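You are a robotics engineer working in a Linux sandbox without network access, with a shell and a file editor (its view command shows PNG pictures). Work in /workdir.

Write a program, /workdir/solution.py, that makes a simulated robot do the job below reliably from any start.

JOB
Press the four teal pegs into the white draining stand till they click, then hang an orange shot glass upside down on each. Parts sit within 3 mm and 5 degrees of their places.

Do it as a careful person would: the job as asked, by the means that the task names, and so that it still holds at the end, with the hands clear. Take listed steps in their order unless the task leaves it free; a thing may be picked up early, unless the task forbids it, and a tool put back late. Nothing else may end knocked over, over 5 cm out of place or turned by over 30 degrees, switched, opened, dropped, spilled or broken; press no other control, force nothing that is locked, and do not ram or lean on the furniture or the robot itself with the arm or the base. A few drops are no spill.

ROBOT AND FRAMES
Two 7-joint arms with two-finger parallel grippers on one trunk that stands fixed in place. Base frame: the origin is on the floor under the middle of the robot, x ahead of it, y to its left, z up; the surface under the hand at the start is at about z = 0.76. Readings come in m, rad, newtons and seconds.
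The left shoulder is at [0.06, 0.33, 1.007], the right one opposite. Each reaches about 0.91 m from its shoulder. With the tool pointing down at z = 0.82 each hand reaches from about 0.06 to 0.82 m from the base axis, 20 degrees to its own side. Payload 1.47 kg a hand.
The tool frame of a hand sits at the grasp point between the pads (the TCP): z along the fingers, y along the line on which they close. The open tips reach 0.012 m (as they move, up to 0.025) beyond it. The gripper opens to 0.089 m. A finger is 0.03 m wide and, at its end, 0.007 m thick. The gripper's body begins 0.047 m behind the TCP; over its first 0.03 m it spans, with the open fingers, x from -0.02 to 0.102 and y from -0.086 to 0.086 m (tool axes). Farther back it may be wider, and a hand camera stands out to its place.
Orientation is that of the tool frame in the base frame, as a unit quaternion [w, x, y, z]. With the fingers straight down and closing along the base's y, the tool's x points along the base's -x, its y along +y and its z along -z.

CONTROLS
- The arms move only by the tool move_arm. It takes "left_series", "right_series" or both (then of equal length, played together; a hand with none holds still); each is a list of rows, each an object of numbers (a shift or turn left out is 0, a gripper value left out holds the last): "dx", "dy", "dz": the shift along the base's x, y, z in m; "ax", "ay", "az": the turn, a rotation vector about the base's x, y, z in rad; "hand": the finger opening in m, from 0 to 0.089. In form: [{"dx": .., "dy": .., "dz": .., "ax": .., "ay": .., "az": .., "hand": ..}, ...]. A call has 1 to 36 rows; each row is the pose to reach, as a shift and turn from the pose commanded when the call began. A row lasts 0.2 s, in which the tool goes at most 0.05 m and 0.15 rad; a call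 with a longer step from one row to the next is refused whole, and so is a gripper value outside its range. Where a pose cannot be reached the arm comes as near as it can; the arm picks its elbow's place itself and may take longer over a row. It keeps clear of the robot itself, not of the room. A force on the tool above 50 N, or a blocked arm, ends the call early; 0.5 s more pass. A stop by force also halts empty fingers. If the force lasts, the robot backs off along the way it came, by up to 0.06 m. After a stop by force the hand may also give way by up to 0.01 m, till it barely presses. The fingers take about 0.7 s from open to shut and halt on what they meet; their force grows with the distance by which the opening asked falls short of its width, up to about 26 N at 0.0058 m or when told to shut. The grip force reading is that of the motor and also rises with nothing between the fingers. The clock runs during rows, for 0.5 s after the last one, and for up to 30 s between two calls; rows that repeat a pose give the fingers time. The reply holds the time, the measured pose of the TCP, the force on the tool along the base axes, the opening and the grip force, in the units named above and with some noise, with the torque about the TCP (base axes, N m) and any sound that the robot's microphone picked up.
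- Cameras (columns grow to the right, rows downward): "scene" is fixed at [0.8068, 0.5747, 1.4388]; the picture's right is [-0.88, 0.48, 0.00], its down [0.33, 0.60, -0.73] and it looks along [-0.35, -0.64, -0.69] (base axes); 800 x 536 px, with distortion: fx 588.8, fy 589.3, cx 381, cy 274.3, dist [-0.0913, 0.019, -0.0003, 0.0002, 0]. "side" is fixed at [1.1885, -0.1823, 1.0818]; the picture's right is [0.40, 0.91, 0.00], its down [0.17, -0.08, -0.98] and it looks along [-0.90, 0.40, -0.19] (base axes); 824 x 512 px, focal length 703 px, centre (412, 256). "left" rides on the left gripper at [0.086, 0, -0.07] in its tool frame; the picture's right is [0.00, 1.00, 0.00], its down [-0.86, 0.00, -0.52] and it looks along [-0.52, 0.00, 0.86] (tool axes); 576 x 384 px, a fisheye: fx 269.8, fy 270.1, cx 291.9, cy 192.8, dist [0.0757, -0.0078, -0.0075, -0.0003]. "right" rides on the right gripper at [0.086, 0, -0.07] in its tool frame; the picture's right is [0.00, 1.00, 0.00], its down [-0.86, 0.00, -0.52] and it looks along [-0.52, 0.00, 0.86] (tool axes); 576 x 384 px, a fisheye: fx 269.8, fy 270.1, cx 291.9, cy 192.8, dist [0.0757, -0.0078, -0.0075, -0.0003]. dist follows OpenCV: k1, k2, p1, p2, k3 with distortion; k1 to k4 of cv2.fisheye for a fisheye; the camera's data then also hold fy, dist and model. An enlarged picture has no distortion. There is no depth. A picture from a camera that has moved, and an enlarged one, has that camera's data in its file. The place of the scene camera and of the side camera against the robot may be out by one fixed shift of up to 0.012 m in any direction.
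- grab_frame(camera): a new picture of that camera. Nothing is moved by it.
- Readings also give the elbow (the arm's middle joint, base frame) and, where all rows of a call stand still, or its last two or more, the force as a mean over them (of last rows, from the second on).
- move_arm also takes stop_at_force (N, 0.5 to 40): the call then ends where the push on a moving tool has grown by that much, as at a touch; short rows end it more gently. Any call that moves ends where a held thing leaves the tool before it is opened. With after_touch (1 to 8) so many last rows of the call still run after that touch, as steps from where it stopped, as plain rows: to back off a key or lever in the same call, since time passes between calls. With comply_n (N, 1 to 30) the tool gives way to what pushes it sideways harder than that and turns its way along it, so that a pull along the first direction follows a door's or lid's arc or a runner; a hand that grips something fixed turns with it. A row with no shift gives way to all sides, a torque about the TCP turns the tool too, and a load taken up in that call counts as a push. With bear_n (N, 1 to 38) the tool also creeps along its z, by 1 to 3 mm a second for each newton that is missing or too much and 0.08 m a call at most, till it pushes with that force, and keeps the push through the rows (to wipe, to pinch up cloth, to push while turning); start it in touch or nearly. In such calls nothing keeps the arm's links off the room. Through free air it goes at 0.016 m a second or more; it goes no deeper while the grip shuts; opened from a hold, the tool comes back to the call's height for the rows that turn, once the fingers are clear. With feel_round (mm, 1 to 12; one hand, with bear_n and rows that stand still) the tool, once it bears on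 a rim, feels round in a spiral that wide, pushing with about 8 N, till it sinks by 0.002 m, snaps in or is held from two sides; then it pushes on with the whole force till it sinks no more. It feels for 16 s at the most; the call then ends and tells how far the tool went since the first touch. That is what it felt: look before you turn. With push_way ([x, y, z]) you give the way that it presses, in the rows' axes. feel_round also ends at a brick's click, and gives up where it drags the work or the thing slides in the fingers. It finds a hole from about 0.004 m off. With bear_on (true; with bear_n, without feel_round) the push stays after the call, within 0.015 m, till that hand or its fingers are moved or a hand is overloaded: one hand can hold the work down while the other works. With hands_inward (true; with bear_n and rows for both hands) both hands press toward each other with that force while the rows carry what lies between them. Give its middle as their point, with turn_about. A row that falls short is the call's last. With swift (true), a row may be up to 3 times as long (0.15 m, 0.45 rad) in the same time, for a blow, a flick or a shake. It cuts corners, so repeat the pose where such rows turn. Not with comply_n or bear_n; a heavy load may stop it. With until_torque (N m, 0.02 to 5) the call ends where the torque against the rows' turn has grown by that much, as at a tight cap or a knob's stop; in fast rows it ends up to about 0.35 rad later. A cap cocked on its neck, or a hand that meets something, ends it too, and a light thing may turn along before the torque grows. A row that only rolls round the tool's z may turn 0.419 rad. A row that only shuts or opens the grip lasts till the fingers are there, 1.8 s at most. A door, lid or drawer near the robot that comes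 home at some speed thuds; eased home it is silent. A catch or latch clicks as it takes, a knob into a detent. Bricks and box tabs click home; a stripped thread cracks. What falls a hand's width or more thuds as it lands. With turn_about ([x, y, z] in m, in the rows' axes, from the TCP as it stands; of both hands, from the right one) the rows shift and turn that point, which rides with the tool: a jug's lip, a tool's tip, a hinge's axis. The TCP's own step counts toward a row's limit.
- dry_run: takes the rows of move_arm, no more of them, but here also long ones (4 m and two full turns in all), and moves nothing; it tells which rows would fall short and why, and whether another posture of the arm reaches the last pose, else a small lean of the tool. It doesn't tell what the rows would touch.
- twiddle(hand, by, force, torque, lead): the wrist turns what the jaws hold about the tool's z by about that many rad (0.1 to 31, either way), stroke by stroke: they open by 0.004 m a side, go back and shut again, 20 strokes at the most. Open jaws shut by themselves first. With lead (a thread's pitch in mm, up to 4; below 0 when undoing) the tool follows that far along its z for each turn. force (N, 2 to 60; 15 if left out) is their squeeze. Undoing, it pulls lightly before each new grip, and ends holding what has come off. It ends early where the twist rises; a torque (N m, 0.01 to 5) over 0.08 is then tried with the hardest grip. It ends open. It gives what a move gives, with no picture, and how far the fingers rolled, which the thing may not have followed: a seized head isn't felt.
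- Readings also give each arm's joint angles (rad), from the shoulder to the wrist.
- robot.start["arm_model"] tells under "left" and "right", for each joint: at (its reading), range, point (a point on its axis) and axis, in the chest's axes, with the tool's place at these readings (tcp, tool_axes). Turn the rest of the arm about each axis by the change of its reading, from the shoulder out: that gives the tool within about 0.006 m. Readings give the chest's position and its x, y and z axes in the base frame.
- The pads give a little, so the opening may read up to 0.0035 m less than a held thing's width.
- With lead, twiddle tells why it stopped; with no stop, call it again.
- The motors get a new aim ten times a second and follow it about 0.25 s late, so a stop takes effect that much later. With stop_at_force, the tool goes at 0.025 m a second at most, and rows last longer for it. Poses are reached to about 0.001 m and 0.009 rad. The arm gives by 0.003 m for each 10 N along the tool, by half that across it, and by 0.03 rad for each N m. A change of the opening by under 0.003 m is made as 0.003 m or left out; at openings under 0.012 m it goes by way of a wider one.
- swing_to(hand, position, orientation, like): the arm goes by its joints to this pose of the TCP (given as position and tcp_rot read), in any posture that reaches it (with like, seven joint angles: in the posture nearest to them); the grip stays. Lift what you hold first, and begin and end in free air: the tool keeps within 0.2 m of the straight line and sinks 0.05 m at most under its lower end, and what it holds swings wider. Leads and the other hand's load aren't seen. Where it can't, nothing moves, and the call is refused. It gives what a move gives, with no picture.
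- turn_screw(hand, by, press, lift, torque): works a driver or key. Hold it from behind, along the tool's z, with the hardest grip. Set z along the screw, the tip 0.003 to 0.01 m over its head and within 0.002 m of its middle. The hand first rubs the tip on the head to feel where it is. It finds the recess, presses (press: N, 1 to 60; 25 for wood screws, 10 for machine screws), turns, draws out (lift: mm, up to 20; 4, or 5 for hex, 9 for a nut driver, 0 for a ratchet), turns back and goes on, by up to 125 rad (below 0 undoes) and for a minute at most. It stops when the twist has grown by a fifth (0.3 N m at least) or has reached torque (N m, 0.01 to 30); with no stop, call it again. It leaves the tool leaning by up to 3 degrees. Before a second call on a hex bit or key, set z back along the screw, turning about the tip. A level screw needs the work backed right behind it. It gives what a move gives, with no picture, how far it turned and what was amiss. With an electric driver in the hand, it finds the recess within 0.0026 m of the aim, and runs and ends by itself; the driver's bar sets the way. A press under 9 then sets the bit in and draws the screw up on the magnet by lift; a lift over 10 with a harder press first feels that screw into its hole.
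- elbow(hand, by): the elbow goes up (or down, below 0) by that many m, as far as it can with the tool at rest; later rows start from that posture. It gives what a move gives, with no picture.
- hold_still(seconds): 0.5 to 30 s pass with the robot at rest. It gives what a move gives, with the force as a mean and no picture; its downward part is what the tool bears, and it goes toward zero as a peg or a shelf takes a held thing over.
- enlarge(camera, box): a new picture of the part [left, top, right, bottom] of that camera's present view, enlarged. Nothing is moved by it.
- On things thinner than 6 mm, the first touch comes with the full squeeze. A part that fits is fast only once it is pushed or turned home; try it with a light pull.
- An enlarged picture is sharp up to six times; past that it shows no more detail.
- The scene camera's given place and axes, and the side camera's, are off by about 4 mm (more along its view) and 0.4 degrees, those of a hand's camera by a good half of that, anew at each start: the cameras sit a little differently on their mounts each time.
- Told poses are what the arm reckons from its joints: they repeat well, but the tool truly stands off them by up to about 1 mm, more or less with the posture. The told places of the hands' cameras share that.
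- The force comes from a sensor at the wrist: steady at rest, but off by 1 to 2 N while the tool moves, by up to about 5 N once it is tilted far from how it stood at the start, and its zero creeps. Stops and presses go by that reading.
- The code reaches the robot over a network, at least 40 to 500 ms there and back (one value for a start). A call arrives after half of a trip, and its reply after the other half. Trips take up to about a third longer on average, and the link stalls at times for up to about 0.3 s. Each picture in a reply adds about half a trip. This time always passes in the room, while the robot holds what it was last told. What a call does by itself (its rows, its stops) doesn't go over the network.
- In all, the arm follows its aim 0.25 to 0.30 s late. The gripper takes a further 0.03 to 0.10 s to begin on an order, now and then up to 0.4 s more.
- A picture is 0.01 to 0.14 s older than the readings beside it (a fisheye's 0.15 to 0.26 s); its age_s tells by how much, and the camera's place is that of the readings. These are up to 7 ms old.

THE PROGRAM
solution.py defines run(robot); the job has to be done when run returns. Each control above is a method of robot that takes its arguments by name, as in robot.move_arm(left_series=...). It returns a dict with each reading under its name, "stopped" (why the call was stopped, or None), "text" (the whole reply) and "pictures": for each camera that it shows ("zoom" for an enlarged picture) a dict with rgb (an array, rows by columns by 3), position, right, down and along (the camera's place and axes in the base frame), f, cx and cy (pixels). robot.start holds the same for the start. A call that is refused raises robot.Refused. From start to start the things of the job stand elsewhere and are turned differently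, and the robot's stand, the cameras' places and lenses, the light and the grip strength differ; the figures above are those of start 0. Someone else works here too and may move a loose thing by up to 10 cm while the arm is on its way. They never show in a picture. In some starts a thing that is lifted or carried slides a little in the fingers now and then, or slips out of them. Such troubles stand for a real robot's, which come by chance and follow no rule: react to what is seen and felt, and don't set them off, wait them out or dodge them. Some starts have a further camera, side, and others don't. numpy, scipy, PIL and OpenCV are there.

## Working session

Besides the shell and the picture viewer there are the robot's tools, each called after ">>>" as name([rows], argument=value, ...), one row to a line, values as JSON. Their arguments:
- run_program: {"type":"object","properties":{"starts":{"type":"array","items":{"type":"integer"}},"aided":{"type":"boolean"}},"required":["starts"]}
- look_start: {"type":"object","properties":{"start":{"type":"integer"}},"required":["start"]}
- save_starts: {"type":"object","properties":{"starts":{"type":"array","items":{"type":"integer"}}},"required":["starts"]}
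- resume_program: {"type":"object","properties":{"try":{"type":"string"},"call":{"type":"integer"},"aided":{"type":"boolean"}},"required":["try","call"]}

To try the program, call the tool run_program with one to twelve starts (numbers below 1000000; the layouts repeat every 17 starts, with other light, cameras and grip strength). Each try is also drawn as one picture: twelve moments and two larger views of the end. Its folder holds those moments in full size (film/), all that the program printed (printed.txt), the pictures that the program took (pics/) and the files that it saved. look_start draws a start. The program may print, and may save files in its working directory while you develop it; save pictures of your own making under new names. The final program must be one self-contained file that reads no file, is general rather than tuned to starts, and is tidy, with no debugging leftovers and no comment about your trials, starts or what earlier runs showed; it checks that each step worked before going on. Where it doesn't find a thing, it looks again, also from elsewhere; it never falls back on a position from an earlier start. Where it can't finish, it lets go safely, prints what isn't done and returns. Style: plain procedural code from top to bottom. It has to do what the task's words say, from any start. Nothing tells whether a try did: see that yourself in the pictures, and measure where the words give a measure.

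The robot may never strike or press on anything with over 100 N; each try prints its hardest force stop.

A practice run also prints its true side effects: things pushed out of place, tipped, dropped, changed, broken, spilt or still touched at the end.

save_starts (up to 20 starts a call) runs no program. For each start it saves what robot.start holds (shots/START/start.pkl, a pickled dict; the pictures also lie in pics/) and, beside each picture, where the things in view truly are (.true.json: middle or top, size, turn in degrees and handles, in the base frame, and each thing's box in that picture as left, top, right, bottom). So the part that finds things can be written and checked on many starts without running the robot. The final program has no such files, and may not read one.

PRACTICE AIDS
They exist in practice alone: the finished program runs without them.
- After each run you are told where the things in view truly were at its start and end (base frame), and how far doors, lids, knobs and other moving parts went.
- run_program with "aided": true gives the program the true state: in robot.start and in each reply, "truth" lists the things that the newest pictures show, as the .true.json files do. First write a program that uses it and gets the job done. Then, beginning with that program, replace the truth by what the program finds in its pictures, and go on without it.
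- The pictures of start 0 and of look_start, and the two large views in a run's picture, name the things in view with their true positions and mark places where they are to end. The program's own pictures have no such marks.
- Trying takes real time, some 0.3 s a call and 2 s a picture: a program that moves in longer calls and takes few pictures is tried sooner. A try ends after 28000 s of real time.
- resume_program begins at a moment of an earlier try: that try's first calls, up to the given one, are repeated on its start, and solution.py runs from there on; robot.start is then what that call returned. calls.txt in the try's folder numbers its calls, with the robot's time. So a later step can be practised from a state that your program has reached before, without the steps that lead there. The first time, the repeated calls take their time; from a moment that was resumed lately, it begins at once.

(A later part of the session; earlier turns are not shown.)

```bash
cd /workdir && cat src/1_geom.py src/2_vision.py
```

```text
"""Press four pegs into the draining stand, then hang a shot glass upside down on each.

Poses are 4 x 4 matrices in the base frame. A peg's or a glass's own frame has its origin at the end that
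is lowest when the job is done (the peg's tip, the glass's mouth) and its z along the axis.
"""
import functools
import itertools
from types import SimpleNamespace

import cv2
import numpy as np
from scipy.ndimage import maximum_filter
from scipy.optimize import least_squares
from scipy.spatial.transform import Rotation

HANDS = ("left", "right")
SIDE = {"left": 1.0, "right": -1.0}
OTHER = {"left": "right", "right": "left"}
X, Y, Z = np.eye(3)

TABLE = 0.76
BOARD_TOP = TABLE + 0.009
BOARD = (-0.135, 0.135, -0.16, 0.16, -0.009, 0.0)
STRIP = (-0.034, -0.008, -0.135, 0.135, 0.0, 0.013)
TRAY = (-0.042, 0.042, -0.152, 0.152, -0.02, -0.007)
SOCKETS = np.array([[0.0, y, 0.0] for y in (-0.114, -0.038, 0.038, 0.114)])
SOCKET_TOP = BOARD_TOP + 0.02
SPIGOT = 0.011
GLASS_DEPTH = 0.0555
LENGTH = {"peg": 0.081, "glass": 0.064}
CYLINDERS = {
    "socket": [(-0.02, 0.0, 0.0125)],
    "peg": [(0.0, 0.011, 0.005), (0.011, 0.014, 0.011), (0.014, 0.071, 0.007), (0.071, 0.081, 0.0135)],
    "glass": [(0.0, 0.021, 0.023), (0.021, 0.043, 0.0217), (0.043, 0.064, 0.0204)],
}
MEETING = np.array([0.47, 0.0, TABLE + 0.18])
CAMERA_AT = np.array([0.086, 0.0, -0.07])
CAMERA_DOWN = 31.3


class Setback(Exception):
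    """A step did not work out; the table has to be looked over before going on."""


# ---------------------------------------------------------------- poses

def unit(v):
    return np.asarray(v, float) / np.linalg.norm(v)


def turn(vector):
    return Rotation.from_rotvec(vector).as_matrix()


def turn_of(matrix):
    return Rotation.from_matrix(matrix).as_rotvec()


def pose_of(position, rotation=np.eye(3)):
    pose = np.eye(4)
    pose[:3, :3], pose[:3, 3] = rotation, position
    return pose


def shifted(pose, by):
    return pose_of(pose[:3, 3] + by, pose[:3, :3])


def place(pose, points):
    """Points of the pose's frame in the frame outside it."""
    return np.asarray(points) @ pose[:3, :3].T + pose[:3, 3]


def local(pose, points):
    """Points of the outer frame in the pose's own frame."""
    return (np.asarray(points) - pose[:3, 3]) @ pose[:3, :3]


def along(position, axis):
    """A pose with its z along the axis and, unless that is upright, its x as far up as it goes."""
    axis = unit(axis)
    up = Z if abs(axis[2]) < 0.9 else X
    x = unit(up - axis * (up @ axis))
    return pose_of(position, np.c_[x, np.cross(axis, x), axis])


def pointing(heading, lean):
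    """The tool pointing down and by `lean` toward `heading` (degrees), its camera on the upper side."""
    return turn(np.radians(heading) * Z) @ turn(-np.radians(lean) * Y) @ np.diag([1.0, -1.0, -1.0])


def middle(kind, pose):
    return place(pose, LENGTH.get(kind, 0.0) / 2 * Z)


def squared(kind, pose):
    """The same thing with its frame set square to the table; an axis that is nearly upright is taken as upright."""
    axis = pose[:3, 2] if abs(pose[2, 2]) < 0.998 else Z * np.sign(pose[2, 2])
    return along(middle(kind, pose) - LENGTH[kind] / 2 * axis, axis)


def angle(a, b):
    return np.degrees(np.arccos(np.clip(unit(a) @ unit(b), -1, 1)))


# ---------------------------------------------------------------- the hand's shape

def reach_of_tips(width):
    return np.sqrt(0.055 ** 2 - (width / 2 - 0.009) ** 2) - 0.03


def hand_boxes(width):
    """Boxes (x0, x1, y0, y1, z0, z1) in the tool frame; the first eleven can show in the hand's camera."""
    e, h = reach_of_tips(width), width / 2
    finger = [(-0.016, 0.016, h, h + 0.007, e - 0.04, e),
              (-0.009, 0.009, h + 0.007, h + 0.014, e - 0.042, e - 0.007),
              (-0.015, 0.015, h, h + 0.02, e - 0.075, e - 0.04),
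              (-0.009, 0.009, h + 0.014, h + 0.035, e - 0.075, e - 0.044),
              (-0.007, 0.007, h + 0.02, 0.055 + 0.35 * width, e - 0.1, e - 0.057)]
    mirrored = [(x0, x1, -y1, -y0, z0, z1) for x0, x1, y0, y1, z0, z1 in finger]
    return np.array(finger + mirrored + [(-0.02, 0.028, -0.052, 0.052, -0.077, -0.047),
                                         (-0.038, 0.038, -0.052, 0.052, -0.15, -0.077),
                                         (-0.057, -0.03, -0.02, 0.02, -0.122, -0.082),
                                         (0.07, 0.108, -0.014, 0.014, -0.105, -0.068),
                                         (0.03, 0.08, -0.007, 0.007, -0.13, -0.09),
                                         (-0.042, 0.042, -0.055, 0.055, -0.29, -0.15)])


def box_points(box, spacing):
    """Points on the faces of a box."""
    ticks = [np.linspace(a, b, int(np.ceil((b - a) / spacing)) + 1) for a, b in np.reshape(box, (3, 2))]
    points = np.stack(np.meshgrid(*ticks), -1).reshape(-1, 3)
    return points[(points[:, [0, 0, 1, 1, 2, 2]] == np.asarray(box)).any(1)]


def box_distance(points, box):
    low, high = np.reshape(box, (3, 2)).T
    out = np.maximum(low - points, points - high)
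    return np.linalg.norm(np.maximum(out, 0), axis=-1) + np.minimum(out.max(-1), 0)


def solid_distance(points, cylinders):
    radius, height = np.hypot(points[..., 0], points[..., 1]), points[..., 2]
    nearest = np.inf
    for low, high, r in cylinders:
        a, b = radius - r, np.maximum(low - height, height - high)
        nearest = np.minimum(nearest, np.hypot(np.maximum(a, 0), np.maximum(b, 0)) + np.minimum(np.maximum(a, b), 0))
    return nearest


# ---------------------------------------------------------------- pictures

def camera_pose(picture):
    return pose_of(picture["position"], np.c_[picture["right"], picture["down"], picture["along"]])


def make_view(picture, hand):
    """An enlarged picture of a hand's camera, with a mask of the pixels to go by."""
    told = camera_pose(picture)
    view = {"rgb": np.asarray(picture["rgb"]), "hand": hand, "told": told, "camera": told,
            "f": picture["f"], "centre": np.array([picture["cx"], picture["cy"]]), "maps": {}}
    view["free"] = np.zeros(view["rgb"].shape[:2], np.uint8)
    view["free"][3:-3, 3:-3] = 1
    return view


def hide(view, points):
    cv2.fillConvexPoly(view["free"], cv2.convexHull(np.clip(project(view, points), -2e4, 2e4).astype(np.int32)), 0)


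def remount(view, error):
    """Apply a camera's mounting error (shift and turn, in its own axes) to the view."""
    view["camera"] = view["told"] @ pose_of(error[:3], turn(error[3:]))
    return view


def project(view, points):
    p = local(view["camera"], points)
    return view["centre"] + view["f"] * p[..., :2] / np.maximum(p[..., 2:], 1e-3)


def sight_lines(view, pixels):
    p = (np.asarray(pixels, float) - view["centre"]) / view["f"]
    return np.concatenate([p, np.ones_like(p[..., :1])], -1) @ view["camera"][:3, :3].T


def pixel_values(image, pixels):
    """The image at the nearest pixels; the border's value outside it."""
    u = np.clip(np.rint(pixels[..., 0]), 0, image.shape[1] - 1).astype(int)
    v = np.clip(np.rint(pixels[..., 1]), 0, image.shape[0] - 1).astype(int)
    return image[v, u]


def shows(view, points):
    return pixel_values(view["free"], project(view, points)) > 0


def tealness(view):
    r, g, b = cv2.split(cv2.GaussianBlur(view["rgb"].astype(np.float32), (0, 0), 0.8))
    return np.clip((np.minimum(g, b) - r) / (np.maximum(g, b) + 15), 0.06, 0.45)


def edge_map(view, sort, blur=0):
    """How clear and how directed the edges are: cosine and sine of twice their normal's angle, as bytes."""
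    if (sort, blur) not in view["maps"]:
        if blur:
            edges = cv2.GaussianBlur(edge_map(view, sort), (0, 0), blur)
        else:
            image = tealness(view) if sort == "teal" else np.log(view["rgb"].astype(np.float32) + 20)
            image = cv2.GaussianBlur(image, (0, 0), 0.7 if sort == "sharp" else 1.0)
            gx, gy = (np.atleast_3d(cv2.Sobel(image, cv2.CV_32F, *d)) / 8 for d in ((1, 0), (0, 1)))
            tensor = np.dstack([(gx * gx - gy * gy).sum(2), (2 * gx * gy).sum(2), (gx * gx + gy * gy).sum(2)])
            tensor = cv2.GaussianBlur(tensor, (0, 0), 0.8 if sort == "sharp" else 1.2)
            least = {"faint": 0.008, "sharp": 0.04, "teal": 0.05}[sort]
            grain = max(4 * np.median(tensor[::4, ::4, 2]), least ** 2)
            edges = tensor[..., :2] / (tensor[..., 2:] + grain) * view["free"][..., None]
            edges = np.rint(128 + 127 * edges).astype(np.uint8)
        view["maps"][sort, blur] = edges
    return view["maps"][sort, blur]


# ---------------------------------------------------------------- outlines and how they fit the pictures

def circle(centre, radius, count):
    """Rows of a point and the outline's direction there."""
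    t = np.arange(count) * 2 * np.pi / count
    c, s = np.cos(t), np.sin(t)
    return np.c_[centre + radius * np.c_[c, s, 0 * t], -s, c, 0 * t]


def line(a, b, count):
    a, b = np.array(a), np.array(b)
    return np.c_[a + np.outer((np.arange(count) + 0.5) / count, b - a), np.tile(unit(b - a), (count, 1))]


def rectangle(box, spacing):
    x0, x1, y0, y1, _, z = box
    corners = np.array([[x0, y0, z], [x1, y0, z], [x1, y1, z], [x0, y1, z]])
    return np.vstack([line(a, b, int(np.linalg.norm(b - a) / spacing)) for a, b in zip(corners, np.roll(corners, 1, 0))])


CURVES = {
    "board": np.vstack([rectangle(BOARD, 0.008), rectangle(STRIP, 0.008)]),
    "stand": np.vstack([circle(p, r, 20) for p in SOCKETS for r in (0.0051, 0.0123)] + [rectangle(TRAY, 0.006)]),
    "socket": np.vstack([circle(0 * Z, 0.0051, 40), circle(0 * Z, 0.0123, 40)]),
    "peg": np.vstack([circle(z * Z, r, n) for z, r, n in [(0.0005, 0.0046, 12), (0.011, 0.0108, 48), (0.0135, 0.0108, 48),
                                                          (0.014, 0.007, 24), (0.075, 0.0134, 36), (0.079, 0.0134, 48),
                                                          (0.081, 0.01145, 36)]]),
    "glass": np.vstack([circle(0.0003 * Z, 0.02285, 36), circle(0.0003 * Z, 0.0211, 28), circle(0.0628 * Z, 0.0185, 36)]),
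}
GLASS_BOTTOM_INSIDE, GLASS_BOTTOM_OUTSIDE = circle(0.056 * Z, 0.0172, 24), circle(0.064 * Z, 0.017, 20)
FLANKS = {"peg": [(0.001, 0.0047, 0.011, 0.0047, 4), (0.014, 0.007, 0.07, 0.007, 20)],
          "glass": [(0.0, 0.0228, 0.063, 0.0186, 28)]}
PEG_PROFILE = np.array([(0.0, 0.0047), (0.0109, 0.0047), (0.011, 0.0108), (0.0135, 0.0108), (0.0136, 0.007),
                        (0.07, 0.007), (0.075, 0.0134), (0.079, 0.0134), (0.081, 0.01145)])


def outline(kind, pose, eye, silhouette=False):
    """Points and directions of the thing's edges as seen from the eye, in the base frame."""
    eye = local(pose, eye)
    rows = [CURVES[kind]]
    for s0, r0, s1, r1, count in FLANKS.get(kind, ()):
        cosine = (r0 + (r1 - r0) / (s1 - s0) * (eye[2] - s0)) / (np.hypot(eye[0], eye[1]) + 1e-9)
        for sign in (-1, 1) if abs(cosine) < 1 else ():
            out = turn((np.arctan2(eye[1], eye[0]) + sign * np.arccos(cosine)) * Z) @ X
            rows.append(line(r0 * out + s0 * Z, r1 * out + s1 * Z, 1 + int(count * np.hypot(*unit(eye)[:2]))))
    if kind == "glass":
        rows.append(GLASS_BOTTOM_OUTSIDE if eye[2] > LENGTH["glass"] else GLASS_BOTTOM_INSIDE)
    rows = np.vstack(rows)
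    if kind == "peg":
        sight = eye - rows[:, :3]
        sight /= np.linalg.norm(sight, axis=1, keepdims=True)
        p = rows[:, None, :3] + np.arange(-0.085 * silhouette, 0.085, 0.001)[:, None] * sight[:, None]
        radius = np.interp(p[..., 2], *PEG_PROFILE.T, left=0, right=0)
        rows = rows[(np.hypot(p[..., 0], p[..., 1]) > radius - 0.0002).all(1)]
    return place(pose, rows[:, :3]), rows[:, 3:] @ pose[:3, :3].T


def moved(kind, pose, twist):
    """The pose shifted by twist[:3] and turned about the thing's middle by twist[3:]."""
    centre, rotation = middle(kind, pose), turn(twist[3:])
    return pose_of(centre + twist[:3] + rotation @ (pose[:3, 3] - centre), rotation @ pose[:3, :3])


def freedom(shifts=(), turns=()):
    """The ways in which a fit may move a thing: vectors as long as the range to search."""
    return np.array([np.r_[v, 0, 0, 0] for v in shifts] + [np.r_[0, 0, 0, v] for v in turns])


def on_table(shift, degrees=0.0):
    return freedom([shift * X, shift * Y], [np.radians(degrees) * Z] if degrees else [])


def any_way(pose, shift, degrees):
    return freedom(shift * np.eye(3), np.radians(degrees) * pose[:3, :2].T)


def traces(views, kind, pose, sort, ways):
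    """For each view: the outline's pixels, its normals, how each way moves the pixels, and one pixel's share of it."""
    found = []
    for view in views:
        points, directions = outline(kind, pose, view["camera"][:3, 3], sort == "teal")
        seen = shows(view, points)
        if seen.sum() >= 5:
            points, directions = points[seen], directions[seen]
            pixels, arms = project(view, points), points - middle(kind, pose)
            du, dv = (project(view, points + 1e-4 * directions) - pixels).T
            slopes = [10 * (project(view, points + 0.1 * (way[:3] + np.cross(way[3:], arms))) - pixels) for way in ways]
            found.append((view, pixels, np.arctan2(du, -dv), np.array(slopes), 1 / len(seen)))
    return found


def agreement(found, sort, trials, blur=0):
    """For each trial (a mix of the ways) how well edges lie along the outline, and in how many views' worth it lies."""
    total, count = np.zeros(len(trials)), 0
    for view, pixels, normals, slopes, share in found:
        spots = (pixels + np.tensordot(trials, slopes, 1)).astype(np.float32)
        edges = cv2.remap(edge_map(view, sort, blur), spots, None, cv2.INTER_LINEAR, borderValue=(128, 128))
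        total += (edges.reshape(len(trials), -1) - 128.0) @ np.c_[np.cos(2 * normals), np.sin(2 * normals)].ravel() * share / 127
        count += len(pixels) * share
    return total / max(count, 0.3), count


def match(views, kind, pose, sort):
    """How well the thing at this pose agrees with the views (up to 1), and in how many views' worth it lies."""
    score, count = agreement(traces(views, kind, pose, sort, on_table(0.001)), sort, np.zeros((1, 2)))
    return score[0], count


def fit(views, kind, pose, sort, ways, trust=0.005, seed=0):
    """Move the thing in the given ways till its outline lies on the edges; gives the pose and its match.

    The search narrows from round to round, last in the ways that change the pictures least. Going a whole way
    has to gain `trust` in the match.
    """
    random, gone, reach = np.random.default_rng(seed), np.zeros(len(ways)), np.inf
    while reach > 0.3 and (found := traces(views, kind, pose, sort, ways)):
        across = np.hstack([slopes[..., 0] * np.cos(normals) + slopes[..., 1] * np.sin(normals)
                            for _, _, normals, slopes, _ in found])
        mixes, effects, _ = np.linalg.svd(across / np.sqrt(across.shape[1]), full_matrices=False)
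        reach = min(0.6 * reach, effects[0])
        draws = random.uniform(-1, 1, (30 * len(ways) ** 2, len(effects)))
        draws[0] = 0
        trials = draws * np.minimum(1, reach / (effects + 1e-9)) @ mixes.T
        score = agreement(found, sort, trials, 0 if reach < 4 else 2 if reach < 11 else 5)[0]
        best = np.argsort(trust * ((gone + trials) ** 2).sum(1) - score)[:len(ways)]
        step = trials[best[np.abs(draws[best] - draws[best[0]]).max(1) < 0.6]].mean(0)
        pose, gone = moved(kind, pose, step @ ways), gone + step
    return pose, match(views, kind, pose, sort)[0]


def best_views(views, kind, pose, count=7):
    """The views that show most of the thing, the nearer ones first."""
    points = place(pose, CURVES[kind][::3, :3])
    worth = [shows(v, points).mean() - np.linalg.norm(v["camera"][:3, 3] - pose[:3, 3]) for v in views]
    return [views[i] for i in np.argsort(worth)[::-1][:count] if shows(views[i], points).any()]


# ---------------------------------------------------------------- finding things

AREA = np.array([[0.2, -0.6], [1.0, 0.65]])


def likely_places(views, kind, rest, height, headings, cell, count):
    """Slide and turn the outline of the thing, resting as in `rest`, over the edges on the plane at `height`."""
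    size = tuple(int(n) for n in (AREA[1] - AREA[0]) / cell)
    summed, weight = np.zeros(size[::-1], np.complex64), np.zeros(size[::-1], np.float32)
    for view in views:
        camera = view["camera"]
        plane = camera[:3, :3].T @ np.c_[cell * X, cell * Y, np.r_[AREA[0], height] - camera[:3, 3]]
        to_pixels = np.c_[np.diag([view["f"], view["f"], 0])[:, :2], np.r_[view["centre"], 1]] @ plane
        edges, free = (cv2.warpPerspective(image, to_pixels, size, flags=cv2.INTER_LINEAR | cv2.WARP_INVERSE_MAP)
                       for image in (edge_map(view, "faint", 2), view["free"]))
        free = cv2.erode(free, np.ones((3, 3)))
        edges = (edges.astype(np.float32) - 128) / 127
        summed += free * (edges[..., 0] - 1j * edges[..., 1]) * np.exp(2j * np.arctan2(camera[1, 0], camera[0, 0]))
        weight += free
    summed /= weight + 0.7
    parts = np.ascontiguousarray(summed.real), np.ascontiguousarray(summed.imag)
    best, best_heading = np.full(size[::-1], -1.0), np.zeros(size[::-1])
    for heading in headings:
        pose = moved(kind, rest, np.r_[0, 0, 0, np.radians(heading) * Z])
        points, directions = outline(kind, pose, middle(kind, pose) + 10 * Z)
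        near = np.abs(points[:, 2] - height) < 0.014
        cells = np.rint((points[near] - middle(kind, pose))[:, :2] / cell).astype(int)
        twice = 2 * np.arctan2(directions[near, 0], -directions[near, 1])
        half, score = np.abs(cells).max(), 0
        for part, share in zip(parts, (np.cos(twice), np.sin(twice))):
            kernel = np.zeros((2 * half + 1, 2 * half + 1), np.float32)
            np.add.at(kernel, (cells[:, 1] + half, cells[:, 0] + half), share / len(share))
            score = score + cv2.filter2D(part, -1, kernel, borderType=cv2.BORDER_CONSTANT)
        best_heading[score > best] = heading
        best = np.maximum(best, score)
    rows, columns = np.nonzero(best == maximum_filter(best, int(0.02 / cell)))
    poses = []
    for i in np.argsort(-best[rows, columns])[:count]:
        shift = AREA[0] + cell * np.array([columns[i], rows[i]]) - middle(kind, rest)[:2]
        poses.append(moved(kind, rest, np.r_[shift, 0, np.radians(best_heading[rows[i], columns[i]]) * Z]))
    return poses


def find_flat(views, kind, height, headings):
    """The board or the stand: its pose and its match."""
    guesses = likely_places(views, kind, pose_of(height * Z), height, headings, 0.003, 3)
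    return max((fit(views, kind, pose, "faint", on_table(0.005, 2.5)) for pose in guesses), key=lambda f: f[1])


def camera_errors(views, stand):
    """Both cameras' mounting errors, from where the sockets show in views from many sides."""
    sightings = []
    for view, socket in itertools.product(views, SOCKETS):
        pose = pose_of(place(stand, socket))
        if shows(view, place(pose, CURVES["socket"][:, :3])).all():
            pose, score = fit([view], "socket", pose, "sharp", on_table(0.006))
            if score > 0.25:
                sightings.append((view, socket, project(view, pose[:3, 3])))

    def misses(guess):
        pose = moved("stand", stand, np.r_[guess[12:14], 0, guess[14] * Z])
        out = [guess[:12] / np.tile([0.002] * 3 + [0.004] * 3, 2)]
        for view, socket, pixel in sightings:
            error = guess[6 * HANDS.index(view["hand"]):][:6]
            out.append((project(remount(dict(view), error), place(pose, socket)) - pixel) / 1.5)
        return np.concatenate(out)

    solved = least_squares(misses, np.zeros(15), loss="soft_l1", x_scale=0.001).x
    return {"left": solved[:6], "right": solved[6:12]}


def peg_cores(views):
    """Points that lie deep inside something teal in the views that show them."""
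    points, depths = [np.zeros((0, 3))], []
    for view in views:
        teal = cv2.morphologyEx((tealness(view) > 0.22).astype(np.uint8), cv2.MORPH_CLOSE, np.ones((5, 5)))
        depth = cv2.distanceTransform(teal | (1 - view["free"]), cv2.DIST_L2, 5) * teal / view["f"]
        depths.append(depth)
        eye = view["camera"][:3, 3]
        rows, columns = np.nonzero(depth[::4, ::4] * (eye[2] - TABLE) > 0.0045)
        sight = sight_lines(view, 4 * np.c_[columns, rows])
        for z in np.arange(TABLE + 0.008, TABLE + 0.105, 0.002):
            points.append(eye + sight * (z - eye[2]) / sight[:, 2:])
    cells = np.rint((np.vstack(points) + 4) / 0.002).astype(np.int64)
    points = cells[np.unique(cells @ [1, 2 ** 14, 2 ** 28], return_index=True)[1]] * 0.002 - 4
    votes = {}
    for view, depth in zip(views, depths):
        pixels = project(view, points)
        seen = pixel_values(view["free"], pixels) > 0
        deep = pixel_values(depth, pixels) * local(view["camera"], points)[:, 2] > 0.004
        eye = tuple(view["told"][:3, 3].round(2))
        votes[eye] = np.maximum(votes.get(eye, 0), seen * (1 + deep))
    yes, no = (sum(v == mark for v in votes.values()) for mark in (2, 1))
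    return points[(yes >= 2) & (no <= yes // 4)]


def find_pegs(views):
    points, random, pegs = peg_cores(views), np.random.default_rng(0), []
    for _ in range(12):
        if len(points) < 40:
            break
        best = np.zeros(len(points), bool)
        for a in points[random.integers(len(points), size=150)]:
            gap = np.linalg.norm(points - a, axis=1)
            partners = points[(gap > 0.025) & (gap < 0.07)]
            if len(partners):
                b = partners[random.integers(len(partners))]
                p = local(along((a + b) / 2, b - a), points)
                core = (np.hypot(p[:, 0], p[:, 1]) < 0.004) & (np.abs(p[:, 2]) < 0.05)
                best = core if core.sum() > best.sum() else best
        if best.sum() < 30:
            break
        centre = points[best].mean(0)
        axis = np.linalg.svd(points[best] - centre, full_matrices=False)[2][0]
        fits = []
        for up in (axis, -axis):
            pose = along(centre + up * (((points[best] - centre) @ up).max() - 0.078), up)
            ways = np.vstack([any_way(pose, 0.003, 5), freedom([0.007 * up])])
            fits.append(fit(best_views(views, "peg", pose), "peg", pose, "teal", ways))
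        pose, score = max(fits, key=lambda f: f[1])
        taken = best
        if score > 0.25:
            pegs.append((score, pose))
            taken = best | (solid_distance(local(pose, points), CYLINDERS["peg"]) < 0.005)
        points = points[~taken]
    return pegs


def fit_glass(views, pose, ways, seed=0):
    """A fit whose match counts for less where few views show the glass."""
    near = best_views(views, "glass", pose)
    pose, score = fit(near, "glass", pose, "faint", ways, seed=seed)
    return score * min(match(near, "glass", pose, "faint")[1] / 2.5, 1), pose


def find_glasses(views):
    """Glasses that stand either way up, and those that lie flat or lean on something low."""
    standing, lying = [], []
    for floor in (TABLE, BOARD_TOP):
        for rest, count in ((along((floor + 0.064) * Z, -Z), 10), (along(floor * Z, Z), 4)):
            standing += [fit_glass(views, pose, on_table(0.005))
                         for pose in likely_places(views, "glass", rest, floor + 0.064, [0], 0.0015, count)]
    for floor in (TABLE, BOARD_TOP, BOARD_TOP + 0.01):
        rest = along((floor + 0.023) * Z, [1, 0, -0.0625])
        for pose in likely_places(views, "glass", rest, floor + 0.021, range(0, 180, 6), 0.0015, 24):
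            lying += [fit_glass(views, moved("glass", pose, np.r_[0, 0, 0, half * np.pi * Z]), on_table(0.005, 8))
                      for half in range(2)]
    for score, pose in sorted(lying, key=lambda f: -f[0])[:10]:
        lying += [fit_glass(views, pose, any_way(pose, 0.007, 10), seed) for seed in range(2)]
    for score, pose in sorted(standing, key=lambda f: -f[0])[:10]:
        if score < 0.6:
            standing += [fit_glass(views, pose, any_way(pose, 0.005, 10), seed) for seed in range(2)]
    return [(score, pose) for score, pose in standing + lying if score > 0.4]
```

```bash
cd /workdir && cat src/3_motion.py src/4_look.py
```

```text
# ---------------------------------------------------------------- what the arms reach and what is in their way

EASY_POSTURE = np.array([0.3, 0.3, 0.0, 1.8, 0.0, 0.8, 0.0])
FIRST_GUESSES = np.array([[0.3, 0.3, 0.0, 1.8, twist, bend, roll] for roll in (-2.0, 0.0, 2.0)
                          for twist, bend in ((0.0, 0.8), (1.4, 1.3), (-1.4, 1.3))])
LEAST_ELBOW_BEND = 0.78


def arm_model(start, hand):
    model = start["arm_model"][hand]
    chest = pose_of(start["chest position"], np.transpose(start["chest axes"]))
    low, high = np.transpose(model["range"]) + [[0.08], [-0.08]]
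    low[3] = LEAST_ELBOW_BEND
    return {"at": np.array(model["at"]), "low": low, "high": high, "points": place(chest, model["point"]),
            "axes": [unit(chest[:3, :3] @ axis) for axis in model["axis"]],
            "tool": chest @ pose_of(model["tcp"], turn(turn_of(np.transpose(model["tool_axes"]))))}


def forward(arm, joints):
    """For rows of joint angles: the tool's poses, a point on each joint's axis, and those axes."""
    frames, points, axes = np.tile(np.eye(4), (len(joints), 1, 1)), [], []
    for axis, point, angles in zip(arm["axes"], arm["points"], (joints - arm["at"]).T[:, :, None, None]):
        points.append(frames[:, :3] @ np.r_[point, 1])
        axes.append(frames[:, :3, :3] @ axis)
        k = np.zeros((4, 4))
        k[:3, :3], k[:3, 3] = np.cross(np.eye(3), axis), np.cross(point, axis)
        frames = frames @ (np.eye(4) + np.sin(angles) * k + (1 - np.cos(angles)) * (k @ k))
    return frames @ arm["tool"], np.stack(points, 1), np.stack(axes, 1)


def postures(arm, poses, guesses=FIRST_GUESSES, spare=0.07):
    """The easiest joint angles for each tool pose, and their strain: infinite where the pose is out of reach.

    Plans keep `spare` rad from the joints' ends, and the forearm higher, so that small corrections stay in reach.
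    """
    goals, joints = np.repeat(poses, len(guesses), 0), np.tile(guesses, (len(poses), 1))
    for _ in range(25):
        tools, points, axes = forward(arm, joints)
        off = Rotation.from_matrix(goals[:, :3, :3] @ tools[:, :3, :3].transpose(0, 2, 1)).as_rotvec()
        miss = np.c_[goals[:, :3, 3] - tools[:, :3, 3], 0.25 * off]
        slopes = np.concatenate([np.cross(axes, tools[:, None, :3, 3] - points), 0.25 * axes], 2)
        step = (slopes @ np.linalg.solve(slopes.transpose(0, 2, 1) @ slopes + 4e-4 * np.eye(6), miss[..., None]))[..., 0]
        step /= np.maximum(1, np.abs(step).max(1, keepdims=True) / 0.4)
        joints = np.clip(joints + step, arm["low"] + spare, arm["high"] - spare)
    strain = np.linalg.norm((joints - EASY_POSTURE) * [1, 1, 1, 1, 0.7, 1, 0.5], axis=1)
    strain[(np.linalg.norm(miss, axis=1) > 0.001) | (points[:, 3:6, 2].min(1) < TABLE + 0.16 + 0.3 * spare)] = np.inf
    best = strain.reshape(len(poses), -1).argmin(1) + len(guesses) * np.arange(len(poses))
    return joints[best], strain[best]


@functools.lru_cache(maxsize=None)
def hand_points(width):
    spacings = [0.004, 0.006, 0.008, 0.008, 0.01] * 2 + [0.012] * 5 + [0.02]
    return np.vstack([box_points(box, s) for box, s in zip(hand_boxes(width), spacings)])


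@functools.lru_cache(maxsize=None)
def thing_points(kind):
    return np.vstack([circle(z * Z, r, 16)[:, :3] for low, high, r in CYLINDERS[kind]
                      for z in np.linspace(low, high, 2 + int((high - low) / 0.008))])


def hand_distance(points, width):
    return np.min([box_distance(points, box) for box in hand_boxes(width)])


def room_distance(w, points):
    """The least distance from the points to the table and what is on it. Ground that hasn't been seen counts as high."""
    points = points[points[:, 2] < TABLE + 0.2]
    if not len(points) or w.stand is None:
        return points[:, 2].min(initial=1.0) - TABLE - 0.16
    height, on_board, on_stand = points[:, 2] - TABLE, local(w.board, points), local(w.stand, points)
    gaps = [height, box_distance(on_board, BOARD), box_distance(on_board, STRIP), box_distance(on_stand, TRAY),
            np.maximum(BOARD[1] + 0.015 - on_board[:, 0], height - 0.16),
            np.maximum(np.maximum(0.3 - np.abs(on_board[:, 1]), height - 0.035), 0.0025)]
    gaps += [solid_distance(on_stand - socket, CYLINDERS["socket"]) for socket in SOCKETS]
    gaps += [solid_distance(local(thing["pose"], points), CYLINDERS[thing["kind"]]) for thing in w.things]
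    return np.min(gaps)


def clearance(w, hand, poses):
    """The least distance from the hand and its load, at these poses, to the room and to the other hand and its load."""
    own = hand_points(round(width_of(w, hand), 3))
    if w.held[hand]:
        own = np.vstack([own, place(w.held[hand]["in_hand"], thing_points(w.held[hand]["kind"]))])
    points = np.vstack([place(pose, own) for pose in poses])
    other, load = OTHER[hand], w.held[OTHER[hand]]
    near = local(tool_pose(w, other), points)
    near = near[np.linalg.norm(near + 0.1 * Z, axis=1) < 0.25]
    gaps = [room_distance(w, points)]
    if len(near):
        gaps.append(hand_distance(near, width_of(w, other)))
    if len(near) and load:
        gaps.append(solid_distance(local(load["in_hand"], near), CYLINDERS[load["kind"]]).min())
    return min(gaps)


# ---------------------------------------------------------------- moving

def tool_pose(w, hand):
    q = w.reading[hand + "_tcp_rot"]
    return pose_of(w.reading[hand + "_position"], Rotation.from_quat([*q[1:], q[0]]).as_matrix())


def width_of(w, hand):
    return float(w.reading[hand + "_width"])


def difference(start, end):
    return np.r_[end[:3, 3] - start[:3, 3], turn_of(end[:3, :3] @ start[:3, :3].T)]


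def row_of(twist):
    return dict(zip(("dx", "dy", "dz", "ax", "ay", "az"), map(float, twist)))


def in_steps(path, step):
    """Poses along the straight lines between those of the path, at most `step` and 0.12 rad apart."""
    poses = []
    for start, end in zip(path, path[1:]):
        twist = difference(start, end)
        count = int(max(np.linalg.norm(twist[:3]) / step, np.linalg.norm(twist[3:]) / 0.12)) + 1
        poses += [pose_of(start[:3, 3] + t * twist[:3], turn(t * twist[3:]) @ start[:3, :3])
                  for t in np.arange(1, count + 1) / count]
    return poses


def take_note(w, reply):
    """Keep the readings, and notice a thing that has left the fingers."""
    w.reading = reply
    w.clicks += any(word in line for line in reply["text"].splitlines() if line.startswith("heard")
                    for word in ("snap", "click"))
    for hand, thing in w.held.items():
        if thing and width_of(w, hand) < 0.006:
            w.held[hand] = None
            raise Setback(f"a {thing['kind']} has slipped out of the {hand} hand")
    return reply["stopped"]


def play(w, hand, rows, **options):
    return take_note(w, w.robot.move_arm(**{hand + "_series": rows}, **options))


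def move(w, hand, path, step=0.04, **options):
    """Go straight from pose to pose; tells why the arm stopped early, if it did."""
    poses = in_steps([tool_pose(w, hand)] + path, step) + path[-1:]
    for i in range(0, len(poses), 21):
        here = tool_pose(w, hand)
        stopped = play(w, hand, [row_of(difference(here, pose)) for pose in poses[i:i + 21]], **options)
        if stopped:
            return stopped
    return None


def glide(w, hand, path, step=0.04, within=0.003, **options):
    """Move through free air and end within that distance of the path's last pose, as far as the arm can."""
    for _ in range(4):
        stopped = move(w, hand, path, step, **options)
        if stopped:
            raise Setback(f"the {hand} arm was stopped: {stopped}")
        path, miss = path[-1:], np.linalg.norm(difference(tool_pose(w, hand), path[-1]) * [1, 1, 1, 0.08, 0.08, 0.08])
        if miss < within:
            return
    if miss > 0.004:
        raise Setback(f"the {hand} arm doesn't get where it should")


def touch_down(w, hand, goal, force):
    """Go down till something is touched, and on once more if that is early; gives the height over the goal."""
    for _ in range(2):
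        if not move(w, hand, [shifted(goal, -0.01 * Z)], 0.0015, stop_at_force=force):
            raise Setback(f"the {hand} hand feels nothing where it should")
        height = tool_pose(w, hand)[2, 3] - goal[2, 3]
        if height < 0.0035:
            break
    return height


def set_width(w, hand, width):
    if abs(width - width_of(w, hand)) > 0.001:
        play(w, hand, [{"hand": float(width)}])


def in_reach(w, hand, path):
    twists = np.array([difference(tool_pose(w, hand), pose) for pose in path])
    for before, twist in zip(twists, twists[1:]):
        if np.linalg.norm(twist[3:] - before[3:]) > np.pi:
            twist[3:] -= 2 * np.pi * unit(twist[3:])
    return "every row is in reach" in w.robot.dry_run(**{hand + "_series": [row_of(t) for t in twists]})["text"]


def raised(pose, floor):
    return shifted(pose, max(floor - pose[2, 3], 0.0) * Z)


def travel(w, hand, goal, then=()):
    """Go to the goal as low as is safe, in a posture from which the poses in `then` can be reached."""
    arm, here, now = w.arms[hand], tool_pose(w, hand), np.array(w.reading[hand + "_joint angles"])
    (joints,), (strain,) = postures(arm, [goal])
    if np.isinf(strain):
        (joints,), (strain,) = postures(arm, [goal], spare=0.0)
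    if np.isinf(strain):
        raise Setback(f"the {hand} arm can't reach a place")
    margin = min(0.015, clearance(w, hand, [here, goal]) - 0.001)
    shares = np.linspace(0, 1, 2 + int(np.abs(joints - now).max() / 0.4))
    between = forward(arm, now + np.outer(shares, joints - now))[0]
    for floor in TABLE + np.array([0.0, 0.14, 0.18, 0.22, 0.26, 0.3, 0.36]):
        start, end = raised(here, floor), raised(goal, floor)
        path = [start] + [pose_of(start[:3, 3] + t * (end - start)[:3, 3], pose[:3, :3])
                          for t, pose in zip(shares[1:-1], between[1:-1])] + [end, goal]
        if clearance(w, hand, in_steps([here] + path, 0.015)) > margin and in_reach(w, hand, path + list(then)):
            return glide(w, hand, path)
    start, end = raised(here, TABLE + 0.3), raised(goal, TABLE + 0.3)
    if min(clearance(w, hand, in_steps(leg, 0.015)) for leg in ([here, start], [end, goal])) <= margin:
        raise Setback(f"the {hand} hand finds no free way")
    move(w, hand, [start])
    like = postures(arm, [end], [joints], 0.0)[0][0]
    x, y, z, s = Rotation.from_matrix(end[:3, :3]).as_quat()
    take_note(w, w.robot.swing_to(hand=hand, position=end[:3, 3].tolist(), orientation=[s, x, y, z], like=like.tolist()))
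    if not in_reach(w, hand, [goal] + list(then)):
        raise Setback(f"the {hand} arm can't reach a place")
    return glide(w, hand, [goal])


def park(w, hand):
    rest = pose_of([0.38, 0.33 * SIDE[hand], TABLE + 0.26], pointing(0, 15))
    if np.linalg.norm(difference(tool_pose(w, hand), rest)) > 0.03:
        travel(w, hand, rest)
# ---------------------------------------------------------------- looking

TILES = ([110, 10, 300, 200], [284, 10, 474, 200], [197, 140, 387, 330])
# Places of the left camera (x, y, height over the table) and its headings; the right one's are mirrored.
# The first is in the base frame, the others are counted from the stand.
OVERVIEW = [(0.58, 0.14, 0.4, 0)]
CLOSE_BY = [(-0.3, 0.14, 0.34, 0), (-0.14, 0.22, 0.34, -55), (-0.2, 0.04, 0.34, 45), (-0.1, 0.0, 0.32, -30)]
FARTHER_OUT = [(-0.02, 0.16, 0.36, -10), (-0.2, 0.34, 0.38, 0), (-0.38, 0.3, 0.38, 0), (-0.4, 0.05, 0.36, -30)]
EDGES = {"peg": "sharp", "glass": "faint", "socket": "sharp"}
LEAST_MATCH = {"peg": 0.3, "glass": 0.3, "socket": 0.3}


def look(w, hand, box):
    picture = w.robot.enlarge(camera=hand, box=[int(v) for v in box])["pictures"]["zoom"]
    return remount(make_view(picture, hand), w.camera_errors[hand])


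def look_at(w, hand, things):
    """An enlarged view of these things, each a kind and a pose."""
    lens = w.robot.start["pictures"][hand]
    points = np.vstack([place(pose, thing_points(kind)) for kind, pose in things])
    x, y, z = local(tool_pose(w, hand) @ w.mounts[hand], points).T
    off = np.arctan2(np.hypot(x, y), z)
    stretch = lens["f"] * off * (1 + lens["dist"][0] * off ** 2) / np.hypot(x, y)
    pixels = np.c_[lens["cx"] + stretch * x, lens["cy"] + stretch * y]
    half = np.clip(np.ptp(pixels, axis=0).max() // 2 + 20, 48, 130)
    centre = np.clip((pixels.min(0) + pixels.max(0)) // 2, half, np.array(lens["rgb"].shape[1::-1]) - half)
    return look(w, hand, np.r_[centre - half, centre + half])


def without_hand(w, hand, view):
    for box in hand_boxes(width_of(w, hand))[:11] + 0.002 * np.array([-1, 1] * 3):
        hide(view, place(tool_pose(w, hand), box_points(box, 1.0)))
    if w.held[hand]:
        kind, pose = held_at(w, hand)
        hide(view, place(pose, 1.3 * thing_points(kind) - 0.01 * Z))
    return view


def look_round(w, stops, origin):
    views = []
    for hand in HANDS:
        park(w, OTHER[hand])
        for x, y, height, heading in stops:
            rotation = pointing(heading * SIDE[hand], CAMERA_DOWN)
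            eye = np.array([origin[0] + x, origin[1] + y * SIDE[hand], TABLE + height])
            pose = pose_of(eye - rotation @ CAMERA_AT, rotation)
            if np.isfinite(postures(w.arms[hand], [pose])[1][0]):
                travel(w, hand, pose)
                views += [without_hand(w, hand, look(w, hand, box)) for box in TILES]
    return views


def find_stand(w, views):
    stand, score = find_flat(views, "stand", SOCKET_TOP, range(-90, 90, 3))
    if score < 0.2:
        raise Setback("the stand can't be seen")
    w.stand, w.board = stand, find_flat(views, "board", BOARD_TOP, range(-180, 180, 3))[0]


def seat(w, kind, k):
    """Where the peg's tip or the glass's mouth is to end at this socket."""
    return place(w.stand, SOCKETS[k]) + Z * (-SPIGOT + (kind == "glass") * (LENGTH["peg"] - GLASS_DEPTH))


def socket_of(w, thing):
    """The socket in which this peg stands or over which this glass hangs, if any."""
    for k in range(4):
        off = thing["pose"][:3, 3] - seat(w, thing["kind"], k)
        if np.linalg.norm(off) < 0.007 and angle(thing["pose"][:3, 2], Z) < 12:
            return k
    return None


def placed(w, kind):
    return {socket_of(w, thing): thing for thing in w.things if thing["kind"] == kind and socket_of(w, thing) is not None}


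def take_stock(w, views):
    """Find all pegs and glasses; tells whether there are four of each."""
    things = []
    for k in sorted(w.clicked):
        peg, glass = (pose_of(seat(w, kind, k)) for kind in ("peg", "glass"))
        near = best_views(views, "glass", glass, 10)
        glass, score = fit(near, "glass", glass, "faint", np.vstack([on_table(0.005), any_way(glass, 0.001, 2)[2:]]))
        if score > 0.33:
            things += [{"kind": "peg", "pose": peg}, {"kind": "glass", "pose": glass}]
        elif fit(near, "peg", peg, "teal", on_table(0.003))[1] > 0.2:
            things.append({"kind": "peg", "pose": peg})
        else:
            w.clicked.remove(k)
    complete = True
    for kind, finder, apart in (("peg", find_pegs, 0.016), ("glass", find_glasses, 0.036)):
        missing = 4 - sum(thing["kind"] == kind for thing in things + [t for t in w.held.values() if t])
        for score, pose in sorted(finder(views) if missing else [], key=lambda f: -f[0]):
            if missing and all(solid_distance(local(t["pose"], middle(kind, pose)), CYLINDERS[t["kind"]]) > apart / 4
                               and (t["kind"] != kind or np.linalg.norm(middle(kind, t["pose"]) - middle(kind, pose)) > apart)
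                               for t in things):
                things.append({"kind": kind, "pose": squared(kind, pose)})
                missing -= 1
        complete &= not missing
    w.things = things
    return complete


def survey(w):
    """Look the table over with both hands' cameras, from farther out as well if something is missing."""
    views = look_round(w, OVERVIEW, (0, 0))
    find_stand(w, views)
    views += look_round(w, CLOSE_BY, w.stand[:2, 3])
    if not w.calibrated:
        find_stand(w, views)
        w.camera_errors, w.calibrated = camera_errors(views, w.stand), True
        views = [remount(view, w.camera_errors[view["hand"]]) for view in views]
    find_stand(w, views)
    if not take_stock(w, views):
        take_stock(w, views + look_round(w, FARTHER_OUT, w.stand[:2, 3]))


def find_again(view, thing):
    """Correct the thing's place by a close view, which also shows whether it is still there."""
    kind, pose = thing["kind"], thing["pose"]
    ways = on_table(0.005, 4 * (abs(pose[2, 2]) < 0.9))
    pose, score = max((fit([view], kind, pose, EDGES[kind], ways, seed=seed) for seed in range(3)), key=lambda f: f[1])
    if score < LEAST_MATCH[kind]:
        raise Setback(f"a {kind} isn't where it was")
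    thing["pose"] = pose


def held_at(w, hand):
    return w.held[hand]["kind"], tool_pose(w, hand) @ w.held[hand]["in_hand"]


def measure_held(w, hand, views):
    """Find how the thing sits in the fingers now; it may have slid or swung between the pads."""
    (kind, pose), tool = held_at(w, hand), tool_pose(w, hand)
    x, y, z = tool[:3, :3].T
    ways = freedom([0.004 * x, 0.002 * y, 0.004 * z], [0.07 * y, 0.035 * unit(np.cross(y, pose[:3, 2]))])
    fits = [fit(views, kind, pose, EDGES[kind], ways, 0.015, seed) for seed in range(3)]
    for across, deeper, swing in itertools.product((-0.008, 0, 0.008), (-0.008, 0, 0.008, 0.016), (-0.3, -0.15, 0, 0.15, 0.3)):
        slid = pose_of([across, 0, 0.012 + deeper], turn(swing * Y)) @ pose_of(-0.012 * Z)
        other, score = fit(views, kind, tool @ slid @ w.held[hand]["in_hand"], EDGES[kind], ways, 0.015)
        fits.append((other, score - 0.1 / len(views)))
    best = max(fits, key=lambda f: f[1])
    pose, score = max([best] + [fit(views, kind, best[0], EDGES[kind], ways, 0.015, seed) for seed in (1, 2)], key=lambda f: f[1])
    if score < LEAST_MATCH[kind]:
        raise Setback(f"the {kind} in the {hand} hand can't be made out")
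    w.held[hand]["in_hand"] = np.linalg.inv(tool) @ pose
```

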